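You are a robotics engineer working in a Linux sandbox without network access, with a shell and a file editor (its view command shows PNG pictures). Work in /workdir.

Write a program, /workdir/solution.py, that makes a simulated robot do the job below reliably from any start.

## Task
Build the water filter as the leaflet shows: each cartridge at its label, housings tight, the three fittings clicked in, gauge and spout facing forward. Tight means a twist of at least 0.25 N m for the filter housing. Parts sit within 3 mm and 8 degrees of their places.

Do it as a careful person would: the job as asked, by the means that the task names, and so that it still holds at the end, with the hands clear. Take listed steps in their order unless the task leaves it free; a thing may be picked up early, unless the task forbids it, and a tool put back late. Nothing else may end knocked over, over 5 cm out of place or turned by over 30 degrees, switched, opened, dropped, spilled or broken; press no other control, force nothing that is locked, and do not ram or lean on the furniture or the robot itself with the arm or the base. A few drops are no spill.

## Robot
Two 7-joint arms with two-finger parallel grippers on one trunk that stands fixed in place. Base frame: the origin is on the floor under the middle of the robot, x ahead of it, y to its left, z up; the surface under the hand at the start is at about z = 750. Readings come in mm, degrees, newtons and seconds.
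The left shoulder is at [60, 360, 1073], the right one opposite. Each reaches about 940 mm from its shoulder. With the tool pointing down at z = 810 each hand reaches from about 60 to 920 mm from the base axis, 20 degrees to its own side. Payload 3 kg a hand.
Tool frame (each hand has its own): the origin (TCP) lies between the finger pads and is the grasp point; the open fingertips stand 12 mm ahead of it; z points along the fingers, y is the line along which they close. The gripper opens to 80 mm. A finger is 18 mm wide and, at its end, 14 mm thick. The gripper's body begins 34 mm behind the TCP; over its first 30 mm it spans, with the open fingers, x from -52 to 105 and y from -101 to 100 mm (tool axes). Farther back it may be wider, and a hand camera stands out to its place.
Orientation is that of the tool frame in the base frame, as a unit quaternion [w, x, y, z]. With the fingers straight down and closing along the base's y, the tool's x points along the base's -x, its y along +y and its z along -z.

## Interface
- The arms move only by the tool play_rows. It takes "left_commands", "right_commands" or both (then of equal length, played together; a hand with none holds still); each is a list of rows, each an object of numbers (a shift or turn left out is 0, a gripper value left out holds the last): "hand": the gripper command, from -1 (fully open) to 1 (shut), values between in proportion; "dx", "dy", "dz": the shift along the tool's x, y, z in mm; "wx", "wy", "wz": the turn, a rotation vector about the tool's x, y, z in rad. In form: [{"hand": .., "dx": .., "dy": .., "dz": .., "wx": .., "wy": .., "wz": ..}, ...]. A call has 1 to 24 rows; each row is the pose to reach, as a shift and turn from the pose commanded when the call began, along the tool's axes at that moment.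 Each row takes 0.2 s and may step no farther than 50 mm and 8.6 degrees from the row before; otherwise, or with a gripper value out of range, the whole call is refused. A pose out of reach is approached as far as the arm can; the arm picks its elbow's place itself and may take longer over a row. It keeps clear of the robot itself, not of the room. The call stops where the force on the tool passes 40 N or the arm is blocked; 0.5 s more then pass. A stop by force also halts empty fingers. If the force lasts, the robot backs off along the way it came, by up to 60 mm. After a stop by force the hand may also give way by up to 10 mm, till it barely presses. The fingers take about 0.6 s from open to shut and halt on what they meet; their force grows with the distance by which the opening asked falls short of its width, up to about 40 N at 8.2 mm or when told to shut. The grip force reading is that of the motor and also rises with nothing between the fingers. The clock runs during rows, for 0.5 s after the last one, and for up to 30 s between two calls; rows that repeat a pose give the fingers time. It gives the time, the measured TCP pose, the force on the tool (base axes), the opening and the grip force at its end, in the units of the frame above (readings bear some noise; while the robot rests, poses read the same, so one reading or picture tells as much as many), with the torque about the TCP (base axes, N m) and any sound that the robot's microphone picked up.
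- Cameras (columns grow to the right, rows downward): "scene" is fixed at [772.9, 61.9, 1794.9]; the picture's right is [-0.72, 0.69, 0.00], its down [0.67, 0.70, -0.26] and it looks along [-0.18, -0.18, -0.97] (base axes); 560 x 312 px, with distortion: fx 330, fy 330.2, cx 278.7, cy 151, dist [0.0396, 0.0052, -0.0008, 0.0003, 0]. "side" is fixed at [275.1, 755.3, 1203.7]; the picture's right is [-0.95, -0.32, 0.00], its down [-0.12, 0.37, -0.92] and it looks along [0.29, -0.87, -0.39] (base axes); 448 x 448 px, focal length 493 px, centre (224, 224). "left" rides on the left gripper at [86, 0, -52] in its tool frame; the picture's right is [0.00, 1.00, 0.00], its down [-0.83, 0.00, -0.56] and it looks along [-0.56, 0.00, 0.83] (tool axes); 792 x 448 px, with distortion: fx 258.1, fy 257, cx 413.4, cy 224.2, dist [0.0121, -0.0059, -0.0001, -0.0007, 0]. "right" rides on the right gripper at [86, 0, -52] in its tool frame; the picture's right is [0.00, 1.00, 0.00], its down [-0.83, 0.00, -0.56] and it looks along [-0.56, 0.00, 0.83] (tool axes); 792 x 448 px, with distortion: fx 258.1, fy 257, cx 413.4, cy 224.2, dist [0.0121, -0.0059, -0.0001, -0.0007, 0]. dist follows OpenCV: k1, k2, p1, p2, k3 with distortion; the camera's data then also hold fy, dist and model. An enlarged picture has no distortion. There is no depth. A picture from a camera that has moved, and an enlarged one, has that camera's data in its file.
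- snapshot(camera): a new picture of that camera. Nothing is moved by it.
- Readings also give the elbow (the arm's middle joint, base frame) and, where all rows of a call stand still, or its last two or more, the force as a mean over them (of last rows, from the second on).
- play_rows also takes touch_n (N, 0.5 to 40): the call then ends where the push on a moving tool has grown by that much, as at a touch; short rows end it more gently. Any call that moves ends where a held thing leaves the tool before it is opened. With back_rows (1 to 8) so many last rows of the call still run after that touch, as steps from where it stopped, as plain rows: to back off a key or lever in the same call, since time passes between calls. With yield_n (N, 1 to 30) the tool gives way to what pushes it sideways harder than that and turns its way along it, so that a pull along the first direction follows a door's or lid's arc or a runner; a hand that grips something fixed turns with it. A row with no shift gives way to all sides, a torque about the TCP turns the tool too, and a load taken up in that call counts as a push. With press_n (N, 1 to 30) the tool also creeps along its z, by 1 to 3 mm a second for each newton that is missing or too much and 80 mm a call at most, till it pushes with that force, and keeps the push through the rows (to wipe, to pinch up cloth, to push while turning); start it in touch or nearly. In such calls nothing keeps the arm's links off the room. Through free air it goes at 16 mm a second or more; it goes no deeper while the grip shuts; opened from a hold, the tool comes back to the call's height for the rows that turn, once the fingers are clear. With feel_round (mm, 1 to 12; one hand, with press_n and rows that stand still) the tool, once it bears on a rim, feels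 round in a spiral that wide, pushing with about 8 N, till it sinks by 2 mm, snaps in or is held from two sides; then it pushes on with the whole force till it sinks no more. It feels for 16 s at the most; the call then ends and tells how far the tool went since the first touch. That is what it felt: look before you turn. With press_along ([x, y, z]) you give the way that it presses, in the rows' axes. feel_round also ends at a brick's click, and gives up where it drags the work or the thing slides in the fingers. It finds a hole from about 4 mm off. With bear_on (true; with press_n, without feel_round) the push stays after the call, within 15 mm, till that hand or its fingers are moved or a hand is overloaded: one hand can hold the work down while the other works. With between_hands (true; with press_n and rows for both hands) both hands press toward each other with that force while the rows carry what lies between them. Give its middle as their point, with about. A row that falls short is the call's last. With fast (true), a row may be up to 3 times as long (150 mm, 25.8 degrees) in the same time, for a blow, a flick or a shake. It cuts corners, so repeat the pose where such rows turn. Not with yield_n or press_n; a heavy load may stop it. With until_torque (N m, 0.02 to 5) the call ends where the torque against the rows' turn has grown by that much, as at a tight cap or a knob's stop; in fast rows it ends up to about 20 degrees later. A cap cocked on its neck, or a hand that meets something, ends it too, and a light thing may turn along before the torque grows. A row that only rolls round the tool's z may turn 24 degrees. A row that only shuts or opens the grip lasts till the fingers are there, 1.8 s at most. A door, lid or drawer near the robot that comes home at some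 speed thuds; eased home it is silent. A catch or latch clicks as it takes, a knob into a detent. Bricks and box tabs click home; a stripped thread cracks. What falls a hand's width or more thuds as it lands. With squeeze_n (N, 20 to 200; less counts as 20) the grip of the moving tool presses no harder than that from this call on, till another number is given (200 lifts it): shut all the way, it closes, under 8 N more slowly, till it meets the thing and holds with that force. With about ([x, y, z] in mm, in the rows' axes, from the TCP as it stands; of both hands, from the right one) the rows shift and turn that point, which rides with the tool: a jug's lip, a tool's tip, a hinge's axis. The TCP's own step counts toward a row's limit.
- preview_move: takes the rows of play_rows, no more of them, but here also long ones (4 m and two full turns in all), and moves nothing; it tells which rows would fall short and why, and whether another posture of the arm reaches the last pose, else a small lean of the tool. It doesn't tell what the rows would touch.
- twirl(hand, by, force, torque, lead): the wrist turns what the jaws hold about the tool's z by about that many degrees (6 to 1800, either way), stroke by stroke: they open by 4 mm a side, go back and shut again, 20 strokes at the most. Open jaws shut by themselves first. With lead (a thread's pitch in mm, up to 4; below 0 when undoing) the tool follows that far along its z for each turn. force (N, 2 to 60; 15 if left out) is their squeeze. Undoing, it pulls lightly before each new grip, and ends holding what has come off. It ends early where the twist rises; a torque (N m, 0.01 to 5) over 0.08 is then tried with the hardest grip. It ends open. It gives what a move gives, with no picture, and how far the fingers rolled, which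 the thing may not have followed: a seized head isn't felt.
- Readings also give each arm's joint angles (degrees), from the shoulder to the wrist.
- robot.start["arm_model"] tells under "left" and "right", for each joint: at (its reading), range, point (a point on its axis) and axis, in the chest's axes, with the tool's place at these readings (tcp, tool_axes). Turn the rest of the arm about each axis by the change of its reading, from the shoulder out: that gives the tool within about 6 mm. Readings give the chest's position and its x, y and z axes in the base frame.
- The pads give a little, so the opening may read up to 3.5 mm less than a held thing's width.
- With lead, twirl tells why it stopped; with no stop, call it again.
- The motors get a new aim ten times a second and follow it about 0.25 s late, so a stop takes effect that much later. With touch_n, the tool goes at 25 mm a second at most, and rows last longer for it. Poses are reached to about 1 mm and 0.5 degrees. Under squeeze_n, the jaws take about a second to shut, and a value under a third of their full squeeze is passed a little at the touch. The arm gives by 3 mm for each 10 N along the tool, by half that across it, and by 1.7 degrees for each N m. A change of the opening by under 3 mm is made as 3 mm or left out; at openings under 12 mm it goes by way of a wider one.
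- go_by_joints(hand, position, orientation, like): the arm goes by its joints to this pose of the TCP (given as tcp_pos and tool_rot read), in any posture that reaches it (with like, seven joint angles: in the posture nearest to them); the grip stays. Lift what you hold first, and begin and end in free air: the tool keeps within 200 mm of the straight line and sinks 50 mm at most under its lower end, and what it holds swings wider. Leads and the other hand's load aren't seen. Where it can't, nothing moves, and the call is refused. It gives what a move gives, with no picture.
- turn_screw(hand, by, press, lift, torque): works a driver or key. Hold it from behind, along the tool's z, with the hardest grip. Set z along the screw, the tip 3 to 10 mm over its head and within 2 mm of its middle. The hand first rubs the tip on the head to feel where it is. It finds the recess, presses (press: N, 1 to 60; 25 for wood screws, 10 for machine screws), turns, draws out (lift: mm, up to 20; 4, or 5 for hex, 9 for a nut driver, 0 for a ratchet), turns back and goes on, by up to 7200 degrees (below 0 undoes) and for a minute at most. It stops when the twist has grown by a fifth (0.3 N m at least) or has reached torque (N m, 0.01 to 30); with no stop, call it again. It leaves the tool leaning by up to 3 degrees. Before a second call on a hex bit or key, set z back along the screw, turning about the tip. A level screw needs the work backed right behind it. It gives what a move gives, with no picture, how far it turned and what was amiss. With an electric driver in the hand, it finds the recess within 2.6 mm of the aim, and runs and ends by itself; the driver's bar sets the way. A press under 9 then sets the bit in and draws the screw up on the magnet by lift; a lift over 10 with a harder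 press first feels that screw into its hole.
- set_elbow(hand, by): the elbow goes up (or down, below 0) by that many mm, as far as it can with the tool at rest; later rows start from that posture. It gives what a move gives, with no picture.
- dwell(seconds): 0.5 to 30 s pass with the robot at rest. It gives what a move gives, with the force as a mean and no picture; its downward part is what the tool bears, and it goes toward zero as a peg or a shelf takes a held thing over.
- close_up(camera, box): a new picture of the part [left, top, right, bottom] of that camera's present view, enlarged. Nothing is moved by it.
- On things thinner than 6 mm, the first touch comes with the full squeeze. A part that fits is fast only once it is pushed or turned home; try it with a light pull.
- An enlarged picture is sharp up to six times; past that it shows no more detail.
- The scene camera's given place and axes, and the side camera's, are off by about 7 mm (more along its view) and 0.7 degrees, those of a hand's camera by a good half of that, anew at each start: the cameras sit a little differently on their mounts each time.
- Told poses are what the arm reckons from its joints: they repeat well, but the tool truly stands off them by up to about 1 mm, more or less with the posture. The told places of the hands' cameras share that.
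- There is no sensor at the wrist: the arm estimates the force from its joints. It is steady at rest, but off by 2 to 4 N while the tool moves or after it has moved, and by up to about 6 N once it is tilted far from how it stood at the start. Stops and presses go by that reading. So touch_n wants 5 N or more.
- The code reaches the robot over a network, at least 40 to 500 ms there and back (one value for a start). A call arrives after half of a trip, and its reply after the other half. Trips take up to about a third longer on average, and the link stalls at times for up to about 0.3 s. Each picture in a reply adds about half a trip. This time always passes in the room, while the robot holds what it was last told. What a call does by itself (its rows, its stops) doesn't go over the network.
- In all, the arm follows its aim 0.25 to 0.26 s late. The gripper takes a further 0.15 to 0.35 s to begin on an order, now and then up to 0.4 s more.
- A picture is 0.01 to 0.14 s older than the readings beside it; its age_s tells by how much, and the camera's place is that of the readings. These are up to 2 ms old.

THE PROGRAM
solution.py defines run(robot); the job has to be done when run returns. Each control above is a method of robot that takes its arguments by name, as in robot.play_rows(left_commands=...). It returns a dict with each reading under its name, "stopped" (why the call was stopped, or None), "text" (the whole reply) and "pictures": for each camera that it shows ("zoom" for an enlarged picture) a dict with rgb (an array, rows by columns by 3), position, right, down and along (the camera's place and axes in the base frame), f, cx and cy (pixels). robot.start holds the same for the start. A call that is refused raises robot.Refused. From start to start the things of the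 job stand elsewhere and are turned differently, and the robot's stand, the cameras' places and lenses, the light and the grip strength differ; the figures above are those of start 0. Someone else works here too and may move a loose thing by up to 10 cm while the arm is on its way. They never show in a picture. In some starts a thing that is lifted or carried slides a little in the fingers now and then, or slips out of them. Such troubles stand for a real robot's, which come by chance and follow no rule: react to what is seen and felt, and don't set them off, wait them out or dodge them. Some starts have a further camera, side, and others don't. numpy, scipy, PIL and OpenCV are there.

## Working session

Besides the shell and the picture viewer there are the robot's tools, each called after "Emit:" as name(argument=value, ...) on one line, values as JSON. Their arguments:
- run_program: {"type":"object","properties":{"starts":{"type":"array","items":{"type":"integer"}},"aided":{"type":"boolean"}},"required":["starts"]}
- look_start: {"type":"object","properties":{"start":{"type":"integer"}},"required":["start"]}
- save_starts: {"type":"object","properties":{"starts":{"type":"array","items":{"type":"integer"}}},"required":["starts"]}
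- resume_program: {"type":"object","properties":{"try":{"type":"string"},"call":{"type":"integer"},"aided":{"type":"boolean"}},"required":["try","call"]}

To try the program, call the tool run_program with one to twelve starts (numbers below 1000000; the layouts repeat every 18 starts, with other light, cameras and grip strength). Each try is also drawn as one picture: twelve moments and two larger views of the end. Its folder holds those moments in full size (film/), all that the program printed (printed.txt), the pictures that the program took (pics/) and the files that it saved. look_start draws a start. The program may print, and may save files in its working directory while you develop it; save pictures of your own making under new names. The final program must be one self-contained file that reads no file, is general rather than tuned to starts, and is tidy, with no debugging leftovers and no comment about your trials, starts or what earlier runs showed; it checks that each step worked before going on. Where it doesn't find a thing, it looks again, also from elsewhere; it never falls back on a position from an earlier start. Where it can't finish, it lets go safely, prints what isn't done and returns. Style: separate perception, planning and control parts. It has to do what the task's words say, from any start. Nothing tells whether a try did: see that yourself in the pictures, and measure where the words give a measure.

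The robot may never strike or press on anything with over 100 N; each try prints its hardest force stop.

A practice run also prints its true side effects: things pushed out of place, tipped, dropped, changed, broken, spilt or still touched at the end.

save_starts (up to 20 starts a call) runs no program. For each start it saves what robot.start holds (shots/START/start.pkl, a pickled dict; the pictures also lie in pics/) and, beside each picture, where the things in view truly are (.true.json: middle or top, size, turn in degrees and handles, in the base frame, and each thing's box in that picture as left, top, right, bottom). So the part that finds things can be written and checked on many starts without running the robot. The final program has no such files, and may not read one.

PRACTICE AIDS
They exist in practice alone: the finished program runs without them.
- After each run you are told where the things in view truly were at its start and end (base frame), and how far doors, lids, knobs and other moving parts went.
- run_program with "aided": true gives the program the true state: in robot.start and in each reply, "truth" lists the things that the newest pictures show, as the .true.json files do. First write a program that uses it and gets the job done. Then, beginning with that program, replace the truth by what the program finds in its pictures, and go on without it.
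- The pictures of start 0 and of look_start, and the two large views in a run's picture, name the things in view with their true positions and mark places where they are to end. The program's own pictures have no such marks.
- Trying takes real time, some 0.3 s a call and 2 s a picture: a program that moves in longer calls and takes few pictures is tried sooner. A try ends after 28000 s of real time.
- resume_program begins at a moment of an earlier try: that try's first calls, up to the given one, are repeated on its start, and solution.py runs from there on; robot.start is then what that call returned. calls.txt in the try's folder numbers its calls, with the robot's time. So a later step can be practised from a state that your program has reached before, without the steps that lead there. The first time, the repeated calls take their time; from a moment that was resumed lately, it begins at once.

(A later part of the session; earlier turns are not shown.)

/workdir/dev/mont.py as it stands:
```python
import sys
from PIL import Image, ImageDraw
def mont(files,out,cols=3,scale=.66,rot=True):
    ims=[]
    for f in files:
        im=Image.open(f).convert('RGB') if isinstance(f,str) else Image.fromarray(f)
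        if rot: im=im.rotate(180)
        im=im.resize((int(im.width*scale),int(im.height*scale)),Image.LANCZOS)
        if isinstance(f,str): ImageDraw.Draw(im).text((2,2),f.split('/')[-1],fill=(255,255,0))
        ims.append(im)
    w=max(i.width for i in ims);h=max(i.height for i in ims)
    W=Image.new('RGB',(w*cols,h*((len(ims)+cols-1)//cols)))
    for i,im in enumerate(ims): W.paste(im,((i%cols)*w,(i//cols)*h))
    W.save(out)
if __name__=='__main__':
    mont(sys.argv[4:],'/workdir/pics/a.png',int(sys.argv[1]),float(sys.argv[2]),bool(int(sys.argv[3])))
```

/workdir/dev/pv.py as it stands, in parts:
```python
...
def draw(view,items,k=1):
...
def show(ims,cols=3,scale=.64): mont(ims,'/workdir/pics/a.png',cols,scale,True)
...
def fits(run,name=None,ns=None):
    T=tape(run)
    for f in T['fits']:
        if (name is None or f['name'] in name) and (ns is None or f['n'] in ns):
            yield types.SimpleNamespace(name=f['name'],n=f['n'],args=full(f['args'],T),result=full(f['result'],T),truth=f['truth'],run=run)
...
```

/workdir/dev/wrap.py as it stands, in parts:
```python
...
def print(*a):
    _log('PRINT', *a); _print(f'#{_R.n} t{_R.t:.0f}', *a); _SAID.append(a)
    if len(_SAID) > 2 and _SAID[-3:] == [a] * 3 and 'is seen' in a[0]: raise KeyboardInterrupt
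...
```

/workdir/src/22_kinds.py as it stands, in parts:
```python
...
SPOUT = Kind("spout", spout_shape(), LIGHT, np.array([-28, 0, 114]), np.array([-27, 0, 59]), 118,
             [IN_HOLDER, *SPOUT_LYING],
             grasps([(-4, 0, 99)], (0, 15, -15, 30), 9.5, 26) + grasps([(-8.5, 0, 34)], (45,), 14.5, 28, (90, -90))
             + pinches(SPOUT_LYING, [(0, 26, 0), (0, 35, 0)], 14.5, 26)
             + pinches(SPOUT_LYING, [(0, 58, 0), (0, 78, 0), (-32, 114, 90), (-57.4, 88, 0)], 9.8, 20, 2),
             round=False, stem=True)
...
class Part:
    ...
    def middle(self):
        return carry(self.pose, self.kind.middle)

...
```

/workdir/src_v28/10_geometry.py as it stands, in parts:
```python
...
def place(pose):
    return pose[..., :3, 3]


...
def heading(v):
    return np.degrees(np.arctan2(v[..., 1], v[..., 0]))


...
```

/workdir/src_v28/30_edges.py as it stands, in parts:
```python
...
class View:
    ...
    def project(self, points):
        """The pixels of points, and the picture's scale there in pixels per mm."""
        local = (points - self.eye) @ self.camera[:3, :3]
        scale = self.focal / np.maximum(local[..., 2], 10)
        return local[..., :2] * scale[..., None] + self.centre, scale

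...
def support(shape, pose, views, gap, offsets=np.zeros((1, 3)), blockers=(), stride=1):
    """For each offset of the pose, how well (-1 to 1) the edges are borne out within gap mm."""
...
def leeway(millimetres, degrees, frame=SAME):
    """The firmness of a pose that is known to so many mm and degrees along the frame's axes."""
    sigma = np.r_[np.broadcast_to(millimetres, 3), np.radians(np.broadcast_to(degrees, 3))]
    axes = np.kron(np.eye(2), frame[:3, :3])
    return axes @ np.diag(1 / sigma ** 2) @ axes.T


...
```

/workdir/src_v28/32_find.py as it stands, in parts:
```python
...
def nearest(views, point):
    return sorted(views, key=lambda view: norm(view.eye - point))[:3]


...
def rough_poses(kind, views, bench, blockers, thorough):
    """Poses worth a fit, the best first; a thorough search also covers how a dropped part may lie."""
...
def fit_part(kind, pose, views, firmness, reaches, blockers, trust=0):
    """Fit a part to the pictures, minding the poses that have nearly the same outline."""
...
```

```bash
cd /workdir; cat src/40_plan.py; cat dev/wrap.py; cat dev/drop.py
```

```text
# ======================================================================================
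# Planning
# ======================================================================================

SIDES = {"left": 1, "right": -1}
UPPER_ARM, FOREARM, FOREARM_SET, WRIST_LINK, HAND_LENGTH = 326.6, 392.8, 12.1, 88, 207
ROLL_MIDDLE, ROLL_RANGE = -45, 164  # of the last joint
RUN_UP = 35  # the last stretch of a reach, made along the fingers
CRUISING_HEIGHT = 870  # of an empty hand, which then passes over any loose part
MARGINS, CROWDING = (2, 4, 6, 10, 16, 24), np.array([np.inf, 9, 4, 2, 0.8, 0.25, 0])
REGRASP = 4

Posture = namedtuple("Posture", "wrist span swing bend roll")
Move = namedtuple("Move", "cost part side grasp pick drop goal")  # without a goal, the part is only put down
Stroke = namedtuple("Stroke", "cost side grasp start sweep")


@functools.cache
def hand_outline(opening):
    """Points on the hand (tool frame), and how much of a margin each one needs below itself."""
    fingers = [Block((-9, opening / 2 + set_back, low), (9, opening / 2 + set_back + 14, high), turn(Z, side))
               for side in (0, 180) for set_back, low, high in ((0, -9, 12), (6, -22, -12), (12, -34, -24))]
    body = [Block((-21, -102, -110), (21, 102, -35)), Block((-53, -15, -87), (-28, 15, -47)),
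            Block((-16, -16, -15), (16, 16, 15), shift(96, 0, -70) @ turn(Y, -34)),
            Block((30, -12, -100), (80, 12, -80)), Block((-25, -95, -165), (25, -45, -120)),
            Rod(-110 * Z, -260 * Z, 47)]
    fingers = np.vstack([solid.skin(14) for solid in fingers])
    body = np.vstack([solid.skin(13) for solid in body[:4]] + [solid.skin(24) for solid in body[4:]])
    return np.vstack([fingers, body]), np.r_[np.zeros(len(fingers)), np.full(len(body), 0.5)]


def spread(poses, points):
    """The points as carried by each of many poses."""
    return points @ poses[:, :3, :3].transpose(0, 2, 1) + place(poses)[:, None]


class Relief:
    """The heights of all solids as seen from above, widened by each of the margins."""
    CORNER, CELL, CELLS = np.array([250, -800]), 2, np.array([500, 800])

    def __init__(self, solids):
        top = np.full(self.CELLS, TABLE_HEIGHT, np.float32)
        points = np.vstack([solid.skin(2.5) for solid in solids])
        np.maximum.at(top, self.cells(points), points[:, 2])
        layers = []
        for cells in range(1, MARGINS[-1] // self.CELL + 1):
            top = cv2.dilate(top, cv2.getStructuringElement(cv2.MORPH_RECT if cells % 2 else cv2.MORPH_CROSS, (3, 3)))
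            layers += [top] * (cells * self.CELL in MARGINS)
        self.layers = layers

    def cells(self, points):
        index = np.clip(((points[..., :2] - self.CORNER) / self.CELL).astype(int), 0, self.CELLS - 1)
        return index[..., 0], index[..., 1]

    def crowding(self, clouds, below=0):
        """For each cloud of points, a cost that grows as its margin shrinks."""
        cells = self.cells(clouds)
        kept = sum((clouds[..., 2] - below * margin >= layer[cells]).all(-1)
                   for margin, layer in zip(MARGINS, self.layers))
        return CROWDING[kept]

    def depth(self, clouds, margin):
        """For each cloud of points, how far it reaches under the top of anything within the margin."""
        return (self.layers[MARGINS.index(margin)][self.cells(clouds)] - clouds[..., 2]).max(-1)


def posture(shoulder, tools):
    """How an arm stands, elbow up, at these tool poses.

    Span is the way from shoulder to wrist; swing, bend and roll are the wrist's three joints,
    and a wrist that bends back counts as straight.
    """
    ahead, tool_x = tools[:, :3, 2], tools[:, :3, 0]
    flange, link = place(tools) - HAND_LENGTH * ahead, unit(place(tools) - shoulder)
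    for _ in range(8):
        link = unit(link - dot(link, ahead)[:, None] * ahead)
        wrist = flange - WRIST_LINK * link
        span, out = norm(wrist - shoulder, axis=1), unit((wrist - shoulder) * (1, 1, 0))
        at_wrist = np.arccos(np.clip((span ** 2 + FOREARM ** 2 - UPPER_ARM ** 2) / (2 * span * FOREARM), -1, 1))
        dip = (np.arcsin((shoulder[2] - wrist[:, 2]) / span) + at_wrist + math.radians(FOREARM_SET))[:, None]
        forearm, above = np.cos(dip) * out - np.sin(dip) * Z, np.sin(dip) * out + np.cos(dip) * Z
        sideways = dot(ahead, np.cross(Z, out))
        # Leaning straight outward, the wrist bends back a little rather than swing round.
        pull = forearm + 0.35 * np.exp(-(sideways[:, None] / 0.2) ** 2) * above
        link = link + 3 * (pull - dot(pull, ahead)[:, None] * ahead)
    link = unit(link)
    swing = np.degrees(np.arctan2(sideways, dot(pull - ahead, above)))
    roll = np.degrees(np.arctan2(dot(np.cross(link, tool_x), ahead), -dot(link, tool_x)))
    bend = np.where((dot(ahead, above) > 0) & (np.abs(swing) < 80), 0, angle_between(forearm, ahead))
    return Posture(wrist, span, swing, bend, wrapped(np.sign(shoulder[1]) * roll, ROLL_MIDDLE))


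def strain(shoulder, tools):
    """A cost for each tool pose that grows as the arm nears its limits."""
    arm = posture(shoulder, tools)
    spare = np.array([(UPPER_ARM + FOREARM - 8 - arm.span) / 40, (arm.span - 245) / 50,
                      (125 - np.abs(arm.swing)) / 50, arm.bend / 30 + 0.1,
                      (ROLL_RANGE - 12 - np.abs(arm.roll - ROLL_MIDDLE)) / 45])
    across = np.maximum(-np.sign(shoulder[1]) * place(tools)[:, 1], 0) / 150
    cost = np.array([4, 2, 2, 2, 2]) @ np.maximum(1 - spare, 0) ** 2 + across ** 2 + np.abs(arm.roll) / 400
    return np.where((spare > 0).all(0), cost, np.inf)


def descent_strain(shoulder, tools):
    """The strain of standing at each tool pose and of coming down to it."""
    return np.maximum(strain(shoulder, tools), strain(shoulder, shift(0, 0, 105) @ tools))


def run_up(tool):
    return tool @ shift(0, 0, -RUN_UP)


def lean_and_yaw(tool):
    lean = tilt(-Z, tool[:3, 2])
    return rotation_vector(lean), heading(-(lean.T @ tool)[:3, 0])


def glide(shoulder, start, roll, end, stride):
    """Tool poses from start to end that turn the way round which the last joint, now at roll, allows."""
    states = []
    for tool, joint in ((start, roll), (end, posture(shoulder, end[None]).roll[0])):
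        lean, yaw = lean_and_yaw(tool)
        yaw = wrapped(yaw, np.sign(shoulder[1]) * joint + heading(place(tool) - shoulder))
        states.append(np.r_[place(tool), np.degrees(lean), yaw])
    change = states[1] - states[0]
    count = math.ceil(max(norm(change[:3]) / stride, (norm(change[3:6]) + abs(change[6])) / 7.5, 1))
    return np.array([shift(state[:3]) @ turn(state[3:6], 1) @ turn(Z, state[6]) @ DOWN
                     for state in np.linspace(*states, count + 1)])


def straight(start, end, stride):
    """Poses after start on the straight way to end."""
    step = untwist(end @ inverse(start), place(start))
    count = math.ceil(max(norm(step[:3]) / stride, math.degrees(norm(step[3:])) / min(stride, 7.5), 1))
    return [twist(step * k / count, place(start)) @ start for k in range(1, count + 1)]


def lifted_clear(path, points, relief, floor):
    """The path, raised in gentle slopes as far as these points (tool frame) need to pass over everything."""
    grounded = spread(np.array([at_height(tool, 0) for tool in path]), points)
    needs = np.min([relief.depth(grounded, margin) + 20 + 4 * (16 - margin) for margin in (2, 6, 16)], 0)
    steps = np.abs(np.subtract.outer(range(len(path)), range(len(path))))
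    heights = (needs - 20 * np.maximum(steps - 1, 0)).max(1)
    return np.array([at_height(tool, max(height, floor, tool[2, 3])) for tool, height in zip(path, heights)])


def within_reach(shoulder, tool):
    """A pose to look from, drawn toward the shoulder if it has to be."""
    inward = unit((shoulder - place(tool)) * (1, 1, 0))
    nearer = np.array([shift(inward * way) @ tool for way in range(0, 300, 10)])
    return nearer[np.isfinite(descent_strain(shoulder, nearer)).argmax()]


def beside(shoulder, tool):
    """A pose for a second look at what the tool points at, from the easier side."""
    sides = np.array([tool @ shift(0, aside, 0) for aside in (70, -70)])
    return within_reach(shoulder, sides[descent_strain(shoulder, sides).argmin()])


def route(shoulder, start, roll, target, points, relief, loaded):
    """The legs of a way up and over everything to a tool pose, or to the lowest free place above it."""
    stride, floor = (30, 0) if loaded else (44, CRUISING_HEIGHT)
    end = lifted_clear([target], points, relief, floor)[0]
    path = lifted_clear(glide(shoulder, start, roll, end, stride), points, relief, floor)
    if path[:, 2, 3].max() > max(1000, start[2, 3], end[2, 3]):
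        # Tall furniture is in the way: turn the hand nearer to the robot.
        halt = shoulder + (480, -shoulder[1] / 2, -130)
        halts = [start, shift(halt - place(start)) @ start, shift(halt - place(end)) @ end, end]
        rolls = [roll, *posture(shoulder, np.array(halts[1:3])).roll]
        detour = np.vstack([glide(shoulder, a, joint, b, stride) for a, joint, b in zip(halts, rolls, halts[1:])])
        path = min(path, lifted_clear(detour, points, relief, floor), key=lambda way: way[:, 2, 3].max())
    rise = [straight(start, path[0], 0.7 * stride)] if path[0, 2, 3] > start[2, 3] + 1 else []
    descent = [straight(path[-1], end, 14)] if path[-1, 2, 3] > end[2, 3] + 1 else []
    return [*rise, path[1:], *descent]


class Planner:
    """Chooses the hand, the grasp and any stops on the way that bring a part to its goal."""

    def __init__(self, shoulders):
        self.shoulders = shoulders
        self.shunned = []  # (side, tool pose) that proved not to work

    def tool_costs(self, side, tools):
        cost = descent_strain(self.shoulders[side], tools)
        for bad in (pose for shunned_side, pose in self.shunned if shunned_side == side):
            alike = np.einsum("nij,ij->n", tools[:, :3, :3], bad[:3, :3]) > 1 + 2 * math.cos(math.radians(22))
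            cost += 12 * (alike & (norm(place(tools) - place(bad), axis=1) < 15))
        return cost

    def rate(self, kind, pose, relief):
        """The cost of each hand and grasp for a part at a pose, and the tool poses that have it."""
        tools = pose @ kind.symmetries @ np.array([grasp.pose for grasp in kind.grasps])[:, None]
        openings, risks = np.array([[(grasp.opening, grasp.risk)] for grasp in kind.grasps]).transpose(2, 0, 1)
        lean, cant = angle_between(tools[..., :3, 2], -Z), np.abs(tools[..., 2, 1])
        awkward = np.where((lean < 56) & (cant < 0.52), (lean / 32) ** 2 + 4 * (cant > 0.4) + risks, np.inf)
        costs = np.full((len(SIDES), *lean.shape), np.inf)
        for opening in np.unique(openings[np.isfinite(awkward).any(1)]):
            usable, (points, below) = np.isfinite(awkward) & (openings == opening), hand_outline(opening)
            here = tools[usable]
            crowding = np.maximum(*(relief.crowding(spread(at, points), below) for at in (here, run_up(here))))
            for cost, (side, shoulder) in zip(costs, self.shoulders.items()):
                wrists = posture(shoulder, here).wrist[:, None] + 60 * circle(16) - 55 * Z
                cost[usable] = self.tool_costs(side, here) + np.maximum(crowding, relief.crowding(wrists, 0.5))
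                if kind is RINGS:  # the same hand presses a ring down from over its middle
                    centred = here.copy()
                    centred[:, :2, 3] = pose[:2, 3]
                    cost[usable] += strain(shoulder, centred)
        costs += awkward
        return costs.min(2), tools[np.arange(len(kind.grasps)), costs.argmin(2)]

    @staticmethod
    def stops(part, bench, others, relief):
        """Free places to put a part down at, with their costs."""
        kind, outline = part.kind, part.kind.outline
        spots = carry(bench.board, lattice(np.arange(-125, 126, 25), np.arange(-300, 301, 25), [0]))
        reach = circle(24) * np.array([0.2, 0.4, 0.6])[:, None, None] * (kind.size / 1.2 + 12)
        costs = relief.crowding(spots[:, None] + reach.reshape(-1, 3) + 0.1 * Z)
        costs += norm(spots - part.middle, axis=1) / 400
        options = []
        for _ in range(8):
            if costs.min() < 6:
                spot, cost = spots[costs.argmin()], costs.min()
                costs[norm(spots - spot, axis=1) < 70] = np.inf
                options += [(cost, bench.resting(kind, rest, spot, yaw))
                            for rest in kind.rests[kind.stem or kind is RINGS:]
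                            for yaw in ([0] if rest[2, 2] > 0.5 else range(0, 360, 30))]
        for spot in carry(bench.board, list(HOLDERS.values())) if kind.stem else ():
            if all(rod.distance(spot + np.outer((5, 15, 25), Z)).min() > 9 for other in others for rod in other.solids):
                poses = np.array([shift(spot) @ turn(Z, yaw) @ kind.rests[0]
                                  for yaw in ([0] if kind.round else range(0, 360, 30))])
                options += zip(relief.crowding(spread(poses, outline[outline[:, 2] > 20])), poses)
        return [(cost, pose) for cost, pose in options if np.isfinite(cost)]

    def seatings(self, goal, bench, others):
        """The cost of each hand and grasp for putting a part onto its seat, and the tool poses that have it."""
        target = goal.pose(bench.base, goal.landing)
        beside = Relief([solid for solid in bench.solids(others)
                         if isinstance(solid, Block) or norm((solid.start - place(target))[:2]) > 5])
        costs, tools = self.rate(goal.kind, target, beside)
        slants = np.array([grasp.slant for grasp in goal.kind.grasps])
        return costs + np.where(slants <= (45 if goal.kind.stem else 30), slants / 12, np.inf), tools

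    def next_move(self, part, goal, bench, others):
        """The first move of the cheapest way to the goal; its cost is infinite if there is none."""
        kind, target, relief = part.kind, goal.pose(bench.base, goal.landing), Relief(bench.solids(others))
        pick_costs, picks = self.rate(kind, part.pose, relief)
        onward, drops = self.seatings(goal, bench, others)
        onward += norm(place(target) - part.middle) / 300
        direct = np.ones(onward.shape, bool)
        if np.isfinite(pick_costs).any() and (pick_costs + onward).min() > 2 * REGRASP:
            stops = [(cost, *self.rate(kind, pose, relief)) for cost, pose in self.stops(part, bench, others, relief)]
            for cost, costs, tools in 3 * stops:
                by_stop = cost + REGRASP + costs + (costs + onward).min()
                better = by_stop < onward
                onward[better], drops[better], direct[better] = by_stop[better], tools[better], False
        best = np.unravel_index((pick_costs + onward).argmin(), onward.shape)
        return Move((pick_costs + onward)[best], part, list(SIDES)[best[0]], kind.grasps[best[1]],
                    picks[best], drops[best], goal if direct[best] else None)

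    def screw_stroke(self, housing, relief):
        """The hand and grasp with the best clockwise stroke round a housing on its thread."""
        strokes, turns = [Stroke(np.inf, *[None] * 4)], np.arange(0, -720, -10)
        for side, grasp in itertools.product(SIDES, HOUSINGS.grasps):
            if grasp.slant <= 30:
                tools = np.array([housing @ turn(Z, angle) @ grasp.pose for angle in turns])
                points, below = hand_outline(grasp.opening - 4)
                costs = self.tool_costs(side, tools) + relief.crowding(spread(tools, points), below) / 4
                for first, sweep in itertools.product(range(36), range(4, 29)):
                    cost = costs[first:first + sweep + 1].max() + 36 / sweep + grasp.slant / 10
                    strokes.append(Stroke(cost, side, grasp, turn(Z, turns[first]) @ grasp.pose, 10 * sweep))
        return min(strokes, key=lambda stroke: stroke.cost)



# ---- DEV WRAPPER ----
import pickle as _pk, io as _io, base64 as _b64, time as _time, traceback as _tb, zlib as _zl
np.set_printoptions(precision=2, suppress=True, linewidth=220)
_L = []; _D = [0]
_KEEP = {k.name: k for k in KINDS}
def _log(*a): _L.append('  ' * _D[0] + ' '.join(str(x) for x in a))
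def _p(T):
    return f"[{T[0,3]:.1f} {T[1,3]:.1f} {T[2,3]:.1f} z{np.round(T[:3,2],3).tolist()} yaw{heading(T[:3,0]):.1f}]"
def _s(v):
    if isinstance(v, np.ndarray) and v.shape == (4, 4): return _p(v)
    if isinstance(v, Match): return f"{_p(v.pose)} s{v.score:.2f}"
    if isinstance(v, Part): return f"{v.kind.name}{np.round(v.middle,1).tolist()} z{np.round(v.pose[:3,2],2).tolist()} yaw{heading(v.pose[:3,0]):.0f} s{v.score:.2f}"
    if isinstance(v, Move): return f"Move({_s(v.part)} {v.side} cost{v.cost:.1f} slant{v.grasp.slant} w{v.grasp.width} pick{_p(v.pick)} drop{_p(v.drop)} {'GOAL' if v.goal else 'stop'})"
    if isinstance(v, Stroke): return f"Stroke({v.side} cost{v.cost:.1f} slant{v.grasp and v.grasp.slant} sweep{v.sweep})"
    if isinstance(v, Arm): return v.side
    if isinstance(v, Goal): return f'Goal({v.kind.name} y{v.spot[1]:.0f} {v.state} {v.turned:.0f})'
    if isinstance(v, Kind): return v.name
    if isinstance(v, (float, np.floating)): return f"{v:.2f}"
    if isinstance(v, (bool, np.bool_, int, type(None))): return str(v)
    if isinstance(v, tuple) and len(v) == 2: return '(' + ', '.join(map(_s, v)) + ')'
    if isinstance(v, list) and v and isinstance(v[0], Part): return ''.join('\n' + '  ' * _D[0] + '      ' + _s(x) for x in v)
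    return type(v).__name__
class _Rec:
    def __init__(s, robot):
        s.robot, s.start, s.Refused, s.n, s.t, s.tape, s.truth, s.pics = robot, robot.start, robot.Refused, 0, 0, [], {}, 0
    def __getattr__(s, name):
        def call(**k):
            try: r = getattr(s.robot, name)(**k)
            except s.Refused as e:
                _log(f"#{s.n}+ {name} REFUSED {e}"); s.tape.append((name, k, str(e))); raise
            s.n += 1; s.t = r.get('t', s.t)
            keep = {a: b for a, b in r.items() if a != 'pictures'}
            keep['text'] = keep['text'].split('truth')[0][:1500]
            keep['pictures'] = {c: dict(p, rgb=cv2.imencode('.png', p['rgb'])[1]) for c, p in (r.get('pictures') or {}).items()}
            s.tape.append((name, k, keep))
            if r.get('truth') and r.get('pictures'): s.truth = r['truth']
            side = 'left' if 'left_commands' in k else 'right' if 'right_commands' in k else None
            if name == 'play_rows':
                rows = k[side + '_commands']; o = {a: b for a, b in k.items() if 'commands' not in a}
                last = ' '.join(f"{a}{b:.2f}" for a, b in rows[-1].items() if abs(b) > .004 or a == 'hand')
                heard = [x for x in r['text'].split('\n') if 'heard' in x or 'reach' in x or 'felt' in x or 'feel' in x]
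                _log(f"#{s.n} t{s.t:.0f} {side[0]} {len(rows)}r {last} {o or ''} -> {r[side+'_tcp_pos']} F{r[side+'_ft_force']} T{r[side+'_ft_torque']} w{r[side+'_grip_width']}", ('STOP ' + r['stopped'][:40]) if r['stopped'] else '', *[h[:200] for h in heard])
            elif r.get('pictures'):
                s.pics += 1; _log(f"#{s.n} {name} pic{s.pics} {k}")
            else: _log(f"#{s.n} t{s.t:.0f} {name} {keep['text'][:200]!r}", r.get(k.get('hand', '') + '_joint angles', ''))
            return r
        return call
def _true(part):
    name = {'cap': 'end cap'}.get(part.kind.name, part.kind.name)
    c = [t for t in _R.truth if name in t['name'] and 'centre' in t]
    if not c: return ''
    t = min(c, key=lambda t: norm(part.middle - t['centre']))
    return f" | true {t['centre']} err {part.middle - t['centre']}"
_FITS = []; _GRAB = ('look_closely', 'look_at_held', 'look_at_seated', 'look_at_facing', 'locate', 'find_parts')
def _lite(v):
    if isinstance(v, View): return ('view', v._id, v.tool, v.camera, [tuple(b) for b in v.blockers])
    if isinstance(v, Kind): return ('kind', v.name)
    if isinstance(v, Part): return ('part', v.kind.name, v.pose.copy(), v.score)
    if isinstance(v, Rod): return ('rod', *v)
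    if isinstance(v, Match): return ('match', *v)
    if isinstance(v, Bench): return ('bench', v.board, v.base)
    if isinstance(v, Shape): return ('shape', v.clear, v.chrome, v.fixed.astype('f4'), v.round.astype('f4'), [tuple(b) for b in v.solids])
    if isinstance(v, (list, tuple)): return [_lite(x) for x in v]
    return v
_vinit = View.__init__
def _vinit2(s, *a, **k):
    _vinit(s, *a, **k); s._id = len(_R.tape) - 1
View.__init__ = _vinit2
def _trace(owner, name):
    f = getattr(owner, name) if owner else globals()[name]
    def g(*a, **k):
        args = a[1:] if owner else a
        _log(f"{name}({', '.join(_s(x) for x in args if not isinstance(x, (list, View, Shape, Bench, Relief)))})"); _D[0] += 1; t0 = _time.process_time()
        try: r = f(*a, **k)
        finally: _D[0] -= 1
        dt = _time.process_time() - t0
        if not owner and name in _GRAB: _FITS.append(dict(name=name, n=_R.n, args=_lite(a), result=_lite(r), truth=_R.truth))
        if r is not None or dt > 2: _log(f"  = {_s(r)}" + (_true(r) if isinstance(r, Part) else '') + (f" cpu{dt:.0f}" if dt > 2 else ''))
        return r
    if owner: setattr(owner, name, g)
    else: globals()[name] = g
class _P(_pk.Pickler):
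    def persistent_id(s, o): return o.name if isinstance(o, Kind) else None
class _U(_pk.Unpickler):
    def persistent_load(s, i): return _KEEP[i]
def _plain(v):
    if isinstance(v, (Part, Goal, Bench, World)): return ('@', type(v).__name__, id(v), {a: _plain(b) for a, b in vars(v).items()})
    if isinstance(v, (list, tuple)): return type(v)(map(_plain, v)) if type(v) in (list, tuple) else None
    if isinstance(v, dict): return {a: _plain(b) for a, b in v.items()}
    return v
def _unplain(v, memo):
    if isinstance(v, tuple) and v and isinstance(v[0], str) and v[0] == '@':
        if v[2] not in memo: memo[v[2]] = globals()[v[1]](**{a: _unplain(b, memo) for a, b in v[3].items()})
        return memo[v[2]]
    if isinstance(v, (list, tuple)): return type(v)(_unplain(x, memo) for x in v)
    if isinstance(v, dict): return {a: _unplain(b, memo) for a, b in v.items()}
    return v
_STATES = {}
def _dump(job):
    st = dict(job={a: _plain(b) for a, b in vars(job).items() if a not in ('robot', 'arms', 'planner', 'load')},
              mounts={s: (a.mount_error, a.easy_joints) for s, a in job.arms.items()}, shunned=list(job.planner.shunned))
    f = _io.BytesIO(); _P(f).dump(st); _STATES[_R.n] = f.getvalue()
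for _o, _names in ((Job, _JOB_TRACE), (None, _FN_TRACE), (World, ['take_stock']), (Planner, ['screw_stroke']), (Arm, ['push_down', 'feel_round', 'wring', 'unwind'])):
    for _n in _names:
        if hasattr(_o, _n) or _n in globals(): _trace(_o, _n)
_advance, _survey, _safe, _run = Job.advance, Job.survey, Job.make_safe, run
_SUM = []
def _advance2(job):
    _dump(job); _log(f"STATE {_R.n} t{_R.t:.0f} done {sum(g.state == DONE for g in job.world.goals)}")
    if _STOP and _STOP(job) or _R.t > _TMAX: raise KeyboardInterrupt
    return _advance(job)
def _survey2(job):
    global _RESUME
    if _R.t > _TMAX: raise KeyboardInterrupt
    if not _RESUME or job.world: return _survey(job)
    st = _U(_io.BytesIO(_zl.decompress(_b64.b64decode(_RESUME)))).load()
    vars(job).update(_unplain(st['job'], {})); job.planner.shunned = st['shunned']
    for s, m in st['mounts'].items(): job.arms[s].mount_error, job.arms[s].easy_joints = m
def _safe2(job):
    if job.world or not _RESUME: _safe(job)
Job.advance, Job.survey, Job.make_safe = _advance2, _survey2, _safe2
_print = print
_SAID = []
def print(*a):
    _log('PRINT', *a); _print(f'#{_R.n} t{_R.t:.0f}', *a); _SAID.append(a)
    if len(_SAID) > 2 and _SAID[-3:] == [a] * 3 and 'is seen' in a[0]: raise KeyboardInterrupt
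def run(robot):
    global _R
    _R = _Rec(robot)
    if _RESUME:
        st = _pk.loads(_zl.decompress(_b64.b64decode(_START)))
        _R.start = dict(robot.start); _R.start['arm_model'] = st['arm_model']
        _R.start.update(robot.play_rows(left_commands=[{'dz': 0}])); _R.n = _N0 + 1
        _R.start['pictures'] = {s: robot.snapshot(camera=s)['pictures'][s] for s in SIDES}; _R.n += 2; _R.t = _R.start['t']
    try: _run(_R)
    except KeyboardInterrupt: print('dev stop')
    except Exception: print(_tb.format_exc()[-900:])
    finally:
        _print(f"calls {_R.n} pics {_R.pics} t {_R.t:.0f} cpu {_time.process_time():.0f}")
        open('log.txt', 'w').write('\n'.join(_L))
        _pk.dump(dict(start=dict(_R.start), tape=_R.tape, states=_STATES, fits=_FITS, resume=_RESUME, n0=_N0), open('tape.pkl', 'wb'))

# ---- DEV: drop parts on purpose, to practise the recovery ----
import random as _rnd
_DROP = dict(p=0.55, kinds=None, armed=False, last=None, rng=None)
_pick0, _fly0 = Job.pick_up, Arm.fly
def pick_up(job, arm, move, tool):
    _pick0(job, arm, move, tool)
    if _DROP['rng'] is None: _DROP['rng'] = _rnd.Random(int(abs(arm.shoulder.sum() + arm.easy_joints.sum()) * 1000 + move.part.middle.sum() * 1000))
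    key = (move.part.kind.name, sum(g.state == DONE for g in job.world.goals))
    p = _DROP['p'] * (0.6 if move.part.kind is RINGS else 1)
    _DROP['armed'] = key != _DROP['last'] and _DROP['rng'].random() < p and (not _DROP['kinds'] or key[0] in _DROP['kinds']) and key
def _fly(arm, *legs):
    if not (_DROP['armed'] and arm.shut): return _fly0(arm, *legs)
    _DROP['last'], _DROP['armed'] = _DROP['armed'], False
    poses = [pose for leg in legs for pose in [*leg, leg[-1], leg[-1]]]
    k = _DROP['rng'].randrange(0, len(poses) - 1)
    head = max(k - 12, 0)
    if head: arm.follow(poses[:head])
    rows = arm.rows(poses[max(head - 1, 0):k + 3] + [poses[min(k + 2, len(poses) - 1)]] * 2)
    rows[k - max(head - 1, 0)]['hand'] = float(np.clip(1 - 2 * (arm.width + 9) / 80, -1, 1))
    arm.command(rows)
    raise Setback(f"DROP {_DROP['last'][0]} row {k}/{len(poses)} at {np.round(place(arm.pose)).tolist()}")
Job.pick_up, Arm.fly = pick_up, _fly
```

```bash
cd /workdir; cat src/50_control.py; cat dev/build.py; ls runs | tail -30
```

```text
# ======================================================================================
# Control
# ======================================================================================

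ROW_FIELDS, ROWS_PER_CALL = ("dx", "dy", "dz", "wx", "wy", "wz"), 23
FULLY_OPEN, TOUCH = 80, 8
CAMERA_SPOT = np.array([86.3, 0, -52.4])  # in the tool frame
SERVO_PLAY = np.r_[[0.6] * 3, [0.005] * 3]  # how far a free tool stands off its command


class Setback(Exception):
    """A step went otherwise than planned."""


class Blocked(Setback):
    """A step failed in a way that another grasp or tool pose may avoid."""


def row(step):
    return dict(zip(ROW_FIELDS, np.asarray(step, float).tolist()))


class Arm:
    """One arm with its gripper and its camera."""

    def __init__(self, robot, side):
        self.robot, self.side = robot, side
        self.shoulder = np.add(robot.start["chest position"], robot.start["arm_model"][side]["point"][0])
        self.mount_error, self.reading_errors, self.clicks, self.shut = SAME, [], 0, False
        self.read(robot.start)
        self.lens = self.view(robot.start["pictures"][side])
        self.commanded, self.easy_joints = self.pose, self.joints

    def read(self, reply):
        def reading(name):
            return np.array(reply[f"{self.side}_{name}"])

        self.reading = reading("tcp_pos")
        self.pose = shift(self.reading - np.median(self.reading_errors or [0], 0))
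        self.pose[:3, :3] = Rotation.from_quat(np.roll(reading("tool_rot"), -1)).as_matrix()
        self.force, self.torque, self.joints = reading("ft_force"), reading("ft_torque"), reading("joint angles")
        self.width = float(reading("grip_width"))
        self.clicks += bool(re.search(r"heard:.*(snap|click)", reply["text"]))

    @property
    def height(self):
        return self.pose[2, 3]

    @property
    def roll(self):
        return self.joints[6]

    def command(self, rows, **options):
        """Play rows and tell whether something stopped them."""
        try:
            reply = self.robot.play_rows(**{f"{self.side}_commands": rows}, **options)
        except self.robot.Refused as refusal:
            raise Blocked(f"a move was refused: {refusal}") from refusal
        self.read(reply)
        # Rows count from the commanded pose, which is followed here as far as the readings agree.
        asked = self.commanded @ twist(np.array([rows[-1].get(name, 0.0) for name in ROW_FIELDS]), 0 * Z)
        play = np.clip(0.7 * untwist(inverse(self.pose) @ asked, 0 * Z), -SERVO_PLAY, SERVO_PLAY)
        self.commanded = self.pose if reply["stopped"] else self.pose @ twist(play, 0 * Z)
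        if "left the tool" in (reply["stopped"] or ""):
            raise Setback("a part slipped out of the fingers")
        return bool(reply["stopped"])

    def rows(self, poses):
        steps = [untwist(inverse(self.commanded) @ pose, 0 * Z) for pose in poses]
        for before, step in itertools.pairwise(steps):  # a turn may go on past half a circle
            step[3:] = min(step[3:], step[3:] - 2 * math.pi * unit(step[3:]), key=lambda way: norm(way - before[3:]))
        return [row(step) for step in steps]

    def follow(self, poses, **options):
        """Go through the poses and tell whether something stopped the tool."""
        for first in range(0, len(poses), ROWS_PER_CALL):
            batch = poses[max(first - 1, 0):first + ROWS_PER_CALL]
            if self.command(self.rows(batch), **options):
                return True
            if any(np.greater(gap(self.pose, batch[-1]), (12, 5))):
                raise Blocked(f"the {self.side} arm fell short of its aim")
        return False

    def fly(self, *legs):
        """Go through free air; the tool lags, so it is given time at each corner."""
        if self.follow([pose for leg in legs for pose in [*leg, leg[-1], leg[-1]]][:-2]):
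            raise Blocked(f"the {self.side} arm met something on its way")

    def line(self, target, stride):
        self.fly(straight(self.pose, target, stride))

    def settle(self, target):
        """Go to a nearby pose as exactly as the arm can."""
        for _ in range(3):
            if any(np.greater(gap(self.commanded, target), (0.5, 0.3))):
                self.line(target, 15)

    def feel(self, *targets, slack=3):
        """Go gently through some poses till the tool touches; tell how far short of the last it stopped."""
        path = [pose for a, b in itertools.pairwise([self.pose, *targets]) for pose in straight(a, b, 1.6)]
        for _ in range(4):
            before = self.pose
            touched = self.follow(path[2:-5:3] + path[-5:], touch_n=TOUCH)
            if not touched or gap(self.pose, path[-1])[0] < slack or gap(self.pose, before)[0] < 1.5:
                break
            path = path[np.argmin([gap(self.pose, pose)[0] for pose in path]):]
        return gap(self.pose, path[-1])[0]

    def lift(self, height, stride):
        """Pull gently upward and tell whether what the fingers hold came along."""
        return not self.follow(straight(self.pose, shift(height * Z) @ self.pose, stride), touch_n=TOUCH)

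    def feel_round(self):
        """Let a part that bears on a rim find its way in."""
        self.command([{"dz": 0}] * 4, press_n=10, feel_round=4, press_along=(-self.pose[2, :3]).tolist())

    def push_down(self):
        """Push straight down, harder and harder, till it clicks; then ease off."""
        down, free, top, clicks, pushed = -self.pose[2, :3], self.force[2], self.height, self.clicks, 0
        while self.clicks == clicks and pushed < 30 and self.force[2] - free < 31:
            pushed += 2
            if self.command([row(down), row(2 * down)]):
                return
        self.command([row(down * (top - self.height - pushed))])

    def spin(self, axis, degrees, pitch, step, **options):
        """Turn clockwise about an upward axis (tool frame) through the TCP, sinking by a thread's pitch."""
        count = math.ceil(abs(degrees) / step)
        for first in range(0, count, ROWS_PER_CALL):
            angles = np.arange(1, min(ROWS_PER_CALL, count - first) + 1) * degrees / count
            if self.command([row(np.r_[-axis * pitch * angle / 360, -axis * math.radians(angle)])
                             for angle in angles], **options):
                return True
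        return False

    def wring(self, axis, torque):
        """Turn on clockwise by small steps till the twist is there."""
        for _ in range(12):
            if self.torque[2] < torque:
                self.spin(axis, 1.3, 0, 2)

    def open_to(self, opening):
        if self.shut or abs(self.width - opening) > 1:
            self.shut = False
            self.command([{"hand": max(1 - 2 * opening / FULLY_OPEN, -1)}])

    def grip(self):
        self.shut = True
        self.command([{"hand": 1}])

    def release_ring(self, outward):
        """Open a little while shifting outward, as the finger inside the ring has little room."""
        self.shut = False
        self.command([{"hand": 0.7, "dy": outward}, {"dy": 2 * outward}, {"dy": 2 * outward}])

    def unwind(self, tool):
        """Go to a pose in free air with the joints much as they stood at the start."""
        with contextlib.suppress(self.robot.Refused):
            self.read(self.robot.go_by_joints(
                hand=self.side, position=place(tool).tolist(), like=self.easy_joints.tolist(),
                orientation=np.roll(Rotation.from_matrix(tool[:3, :3]).as_quat(), 1).tolist()))
            self.commanded = self.pose

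    def shortfall(self, poses):
        """The index of the first of these poses that the arm would not reach, or None."""
        preview = self.robot.preview_move(**{f"{self.side}_commands": self.rows(poses)})
        short = re.search(r"fall short\D*(\d+)", preview["text"])
        return int(short[1]) - 1 if short else None

    def view(self, picture):
        """Prepare a picture; the place of its camera also tells the TCP better than its own reading."""
        self.pose = shift(picture["position"] - carry(self.pose, CAMERA_SPOT)) @ self.pose
        self.reading_errors.append(self.reading - place(self.pose))
        tips = [(self.width / 2 + 7.5) * side * Y for side in (1, -1)]
        fingers = [Rod(tip + 12 * Z, tip - 12 * Z, 11) for tip in tips]
        fingers += [Rod(tip - 12 * Z, tip + 14 * unit(tip) - 36 * Z, 13) for tip in tips]
        return View(picture, self.pose, self.mount_error, [finger.at(self.pose) for finger in fingers])

    def snapshot(self):
        return self.view(self.robot.snapshot(camera=self.side)["pictures"][self.side])

    def zoom(self, points, margin=0):
        """An enlarged picture that holds these points and a margin as far as the camera sees them."""
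        self.lens.tool = self.pose
        self.lens.remount(self.mount_error)
        points = np.vstack([points + margin * corner for corner in lattice(*[(-0.7, 0.7)] * 3)])
        pixels, size = np.clip(self.lens.project(points)[0], 0, self.lens.size), self.lens.size
        half = size / 2 * np.clip((np.ptp(pixels, axis=0) / size).max(), 1 / 6, 1)
        middle = np.clip((pixels.min(0) + pixels.max(0)) / 2, half, size - half)
        box = np.r_[middle - half, middle + half].round().astype(int).tolist()
        return self.view(self.robot.close_up(camera=self.side, box=box)["pictures"]["zoom"])

"""build.py [final] [resume=RUN:CALL] [stop=EXPR] [quiet] [extra=FILE]"""
import sys,glob,pickle,zlib,base64
o=dict((a.split('=',1)+[''])[:2] for a in sys.argv[1:])
src=''.join(open(f).read() for f in sorted(glob.glob('/workdir/src/*.py')))
if 'final' not in o:
    res=st=None;n0=0
    if 'resume' in o:
        r,n=o['resume'].split(':');n0=int(n);T=pickle.load(open(glob.glob(f'/workdir/runs/{r}*/tape.pkl')[0],'rb'))
        n0=max(k for k in T['states'] if k<=n0);print('resume at',n0)
        enc=lambda b:base64.b64encode(zlib.compress(b)).decode()
        res=enc(T['states'][n0]);st=enc(pickle.dumps({'arm_model':T['start']['arm_model']}))
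    src+=f"\n_RESUME={res!r}\n_START={st!r}\n_N0={n0}\n_VERBOSE={'quiet' not in o}\n_STOP={'lambda job: '+o['stop'] if 'stop' in o else None}\n"
    src+=f"_TMAX={o.get('tmax',1500)}\nMOST_SETBACKS={o.get('setbacks',4)}\n"
    if 'extra' in o: src+=open(o['extra']).read()
    src+="_JOB_TRACE='find_bench calibrate overview survey sight_base choose_move in_reach aim pick_up sight_target set_down let_go carry_out press_ring tighten screw finish revisit make_safe put_back face_forward'.split()\n"
    src+="_FN_TRACE='find_board find_base refit_board calibrate find_parts look_closely locate look_at_held look_at_seated look_at_facing'.split()\n"
    src+=open('/workdir/dev/wrap.py').read()
compile(src,'solution.py','exec')
open(o.get('out','/workdir/solution.py'),'w').write(src)
024_start55
024_start56
024_start57
024_start58
024_start59
024_start60
024_start61
024_start62
024_start63
024_start64
024_start65
025_start55
026_start55
027_start63
028_start66
028_start67
028_start68
028_start69
028_start70
028_start71
028_start82
028_start83
028_start84
028_start85
028_start87
028_start89
029_start0
029_start13
029_start3
030_start66
```

```bash
cd /workdir/dev; cat > a.py <<'E'
from pv import *
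for f in fits('028_start69',['find_parts']):
    if f.args[0] is SPOUT:
        print(f.n,[(p.middle,p.score,heading(p.pose[:3,0])) for p in f.result], len(f.args))
F=[f for f in fits('028_start69',['find_parts']) if f.args[0] is SPOUT]
f=F[0];kind,views,bench,known=f.args[:4]
blockers=bench.blockers(known)
g=[p for x in F for p in x.result][0]
print('true',g.pose)
for start in rough_poses(kind,views,bench,blockers,False):
    close=nearest(views,place(start))
    pose = fit_part(kind, start, close, leeway((8, 8, 1), (1, 1, 10)), (4, 3, 2, 1.5, 1), blockers).pose
    print(place(start),heading(start[:3,0]),'->',place(pose),heading(pose[:3,0]),support(kind.shape, pose, close, 1.5, blockers=blockers)[0],[round(support(kind.shape, pose, [v], 1.5, blockers=blockers)[0],2) for v in close])
ims=[]
for v in nearest(views,g.middle):
    u=v.project(g.middle[None])[0][0]
    for items in ([],[(SPOUT.shape,g.pose)]):
        im=draw(v,items,2);M=np.array([[1,0,200-2*u[0]],[0,1,200-2*u[1]]]);ims.append(cv2.warpAffine(im,M,(400,400)))
show(ims,6,.8)
E
python a.py
```

```text
34 [] 6
160 [(array([ 491.98, -268.86,  815.  ]), np.float64(0.5217765323729853), np.float64(0.30026542127819755))] 6
593 [(array([ 492.06, -269.89,  815.  ]), np.float64(0.4546953017874263), np.float64(1.7794290410565679))] 6
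true [[   1.     -0.01    0.    518.98]
 [   0.01    1.      0.   -268.71]
 [   0.      0.      1.    756.  ]
 [   0.      0.      0.      1.  ]]
[ 531.96 -270.06  756.  ] -178.60396852908065 -> [ 535.08 -266.92  751.56] -177.50681603446108 0.12764820318568607 [np.float64(0.09), np.float64(0.12), np.float64(0.14)]
[ 533.96 -268.06  756.  ] 1.3960314709193689 -> [ 534.53 -266.67  757.77] -5.579250506598399 0.22792672994602473 [np.float64(0.0), np.float64(0.38), np.float64(0.12)]
[467.04 216.46 756.  ] -8.603968529080632 -> [464.84 215.31 754.97] -9.52981896932211 0.06732703146309259 [np.float64(0.22), np.float64(0.0), np.float64(-0.06)]
[467.04 216.46 756.  ] 121.39603147091937 -> [464.48 216.14 754.73] 123.01793549441278 -0.012609126671713987 [np.float64(0.04), np.float64(0.0), np.float64(-0.06)]
[469.99 138.6  756.  ] 21.396031470919368 -> [471.41 137.04 758.42] 16.07966531413548 -0.03906076621920541 [np.float64(0.0), np.float64(0.0), np.float64(-0.08)]
[469.99 140.6  756.  ] 31.39603147091936 -> [471.01 140.33 755.52] 29.80734858773746 -0.025931570634828406 [np.float64(0.02), np.float64(0.0), np.float64(-0.07)]
```

View /workdir/pics/a.png

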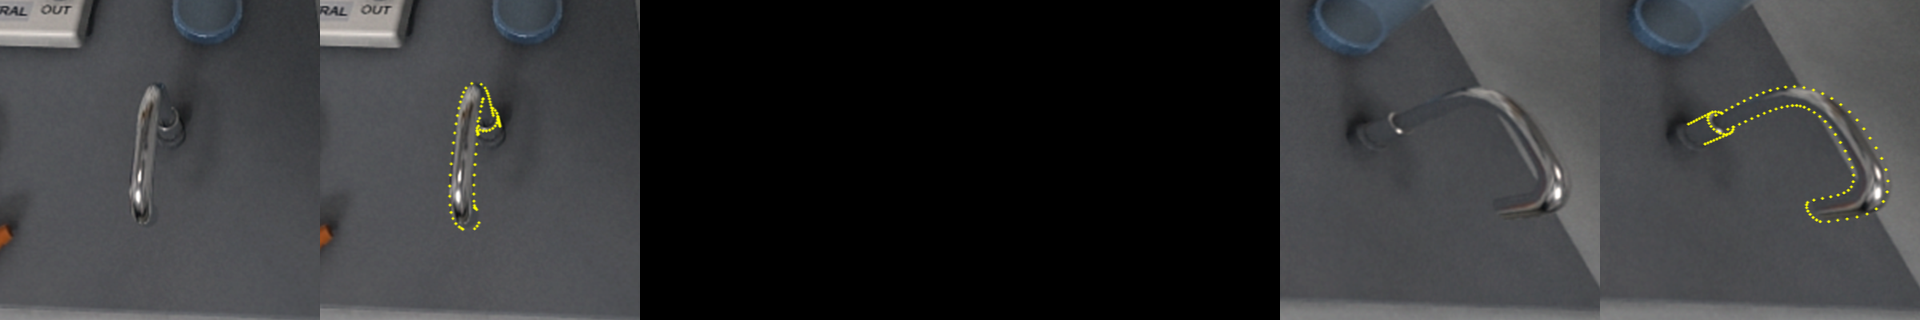

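```bash
cd /workdir; grep -n "refit_board\|find_board\|find_base" -A1 runs/028_start69/log.txt | head -40; for s in 66 67 68 70 71 82 83 84 85 87 89; do echo $s; grep -n "refit_board" -A1 runs/028_start$s/log.txt | grep "=" | head -3; done
```

```text
6:    find_board()
7:      refit_board([601.0 -36.0 755.0 z[0.0, 0.0, 1.0] yaw3.0])
8-        = [601.7 -36.1 755.0 z[0.0, 0.0, 1.0] yaw1.9] s0.59
--
10:    find_base([601.7 -36.1 755.0 z[0.0, 0.0, 1.0] yaw1.9])
11-      = [658.1 -34.1 781.0 z[0.0, 0.0, 1.0] yaw-0.7] s0.61 cpu3
--
56:    refit_board([601.7 -36.1 755.0 z[0.0, 0.0, 1.0] yaw1.9])
57-      = [596.2 -33.4 755.0 z[0.0, 0.0, 1.0] yaw1.4] s0.60
58:    find_base([601.7 -36.1 755.0 z[0.0, 0.0, 1.0] yaw1.9])
59-      = [657.3 -33.8 781.0 z[0.0, 0.0, 1.0] yaw-0.1] s0.77 cpu7
--
360:    refit_board([596.2 -33.4 755.0 z[0.0, 0.0, 1.0] yaw1.4])
361-      = [590.5 -34.9 755.0 z[0.0, 0.0, 1.0] yaw0.1] s0.71
362:    find_base([596.2 -33.4 755.0 z[0.0, 0.0, 1.0] yaw1.4])
363-      = [656.6 -34.2 781.0 z[0.0, 0.0, 1.0] yaw0.2] s0.71 cpu7
--
1244:    refit_board([590.5 -34.9 755.0 z[0.0, 0.0, 1.0] yaw0.1])
1245-      = [590.7 -33.7 755.0 z[0.0, 0.0, 1.0] yaw0.0] s0.67
1246:    find_base([590.5 -34.9 755.0 z[0.0, 0.0, 1.0] yaw0.1])
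1247-      = [657.2 -33.4 781.0 z[0.0, 0.0, 1.0] yaw0.1] s0.69 cpu11
66
8-        = [694.2 60.2 755.0 z[0.0, 0.0, 1.0] yaw0.0] s0.49
57-      = [690.8 65.2 755.0 z[0.0, 0.0, 1.0] yaw0.1] s0.74
307-      = [690.1 65.0 755.0 z[0.0, 0.0, 1.0] yaw-0.1] s0.75
67
8-        = [583.2 62.9 755.0 z[0.0, 0.0, 1.0] yaw-0.1] s0.63
57-      = [590.4 64.6 755.0 z[0.0, 0.0, 1.0] yaw-0.1] s0.69
821-      = [590.0 64.1 755.0 z[0.0, 0.0, 1.0] yaw-0.0] s0.71
68
8-        = [591.5 13.6 755.0 z[0.0, 0.0, 1.0] yaw0.1] s0.71
57-      = [589.8 15.1 755.0 z[0.0, 0.0, 1.0] yaw0.0] s0.72
70
8-        = [584.2 113.4 755.0 z[0.0, 0.0, 1.0] yaw-0.2] s0.64
57-      = [588.7 114.8 755.0 z[0.0, 0.0, 1.0] yaw0.1] s0.71
71
8-        = [586.2 68.2 755.0 z[0.0, 0.0, 1.0] yaw-0.0] s0.67
57-      = [589.6 65.6 755.0 z[0.0, 0.0, 1.0] yaw0.1] s0.74
82
8-        = [685.9 -36.5 755.0 z[0.0, 0.0, 1.0] yaw-0.3] s0.67
57-      = [691.0 -34.9 755.0 z[0.0, 0.0, 1.0] yaw0.2] s0.72
83
8-        = [591.4 20.4 755.0 z[0.0, 0.0, 1.0] yaw1.9] s0.54
57-      = [590.8 16.0 755.0 z[0.0, 0.0, 1.0] yaw0.1] s0.69
84
8-        = [685.2 66.8 755.0 z[0.0, 0.0, 1.0] yaw0.2] s0.71
57-      = [689.3 64.8 755.0 z[0.0, 0.0, 1.0] yaw0.1] s0.77
1089-      = [689.7 63.3 755.0 z[0.0, 0.0, 1.0] yaw0.2] s0.71
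85
8-        = [594.8 70.5 755.0 z[0.0, 0.0, 1.0] yaw-0.3] s0.47
57-      = [591.7 64.5 755.0 z[0.0, 0.0, 1.0] yaw0.0] s0.70
87
8-        = [595.2 -33.5 755.0 z[0.0, 0.0, 1.0] yaw0.3] s0.61
57-      = [589.1 -33.8 755.0 z[0.0, 0.0, 1.0] yaw0.0] s0.68
1204-      = [590.1 -34.6 755.0 z[0.0, 0.0, 1.0] yaw0.2] s0.68
89
8-        = [589.5 61.0 755.0 z[0.0, 0.0, 1.0] yaw-0.3] s0.68
57-      = [589.7 65.9 755.0 z[0.0, 0.0, 1.0] yaw0.1] s0.75
401-      = [590.3 64.7 755.0 z[0.0, 0.0, 1.0] yaw0.2] s0.78
```

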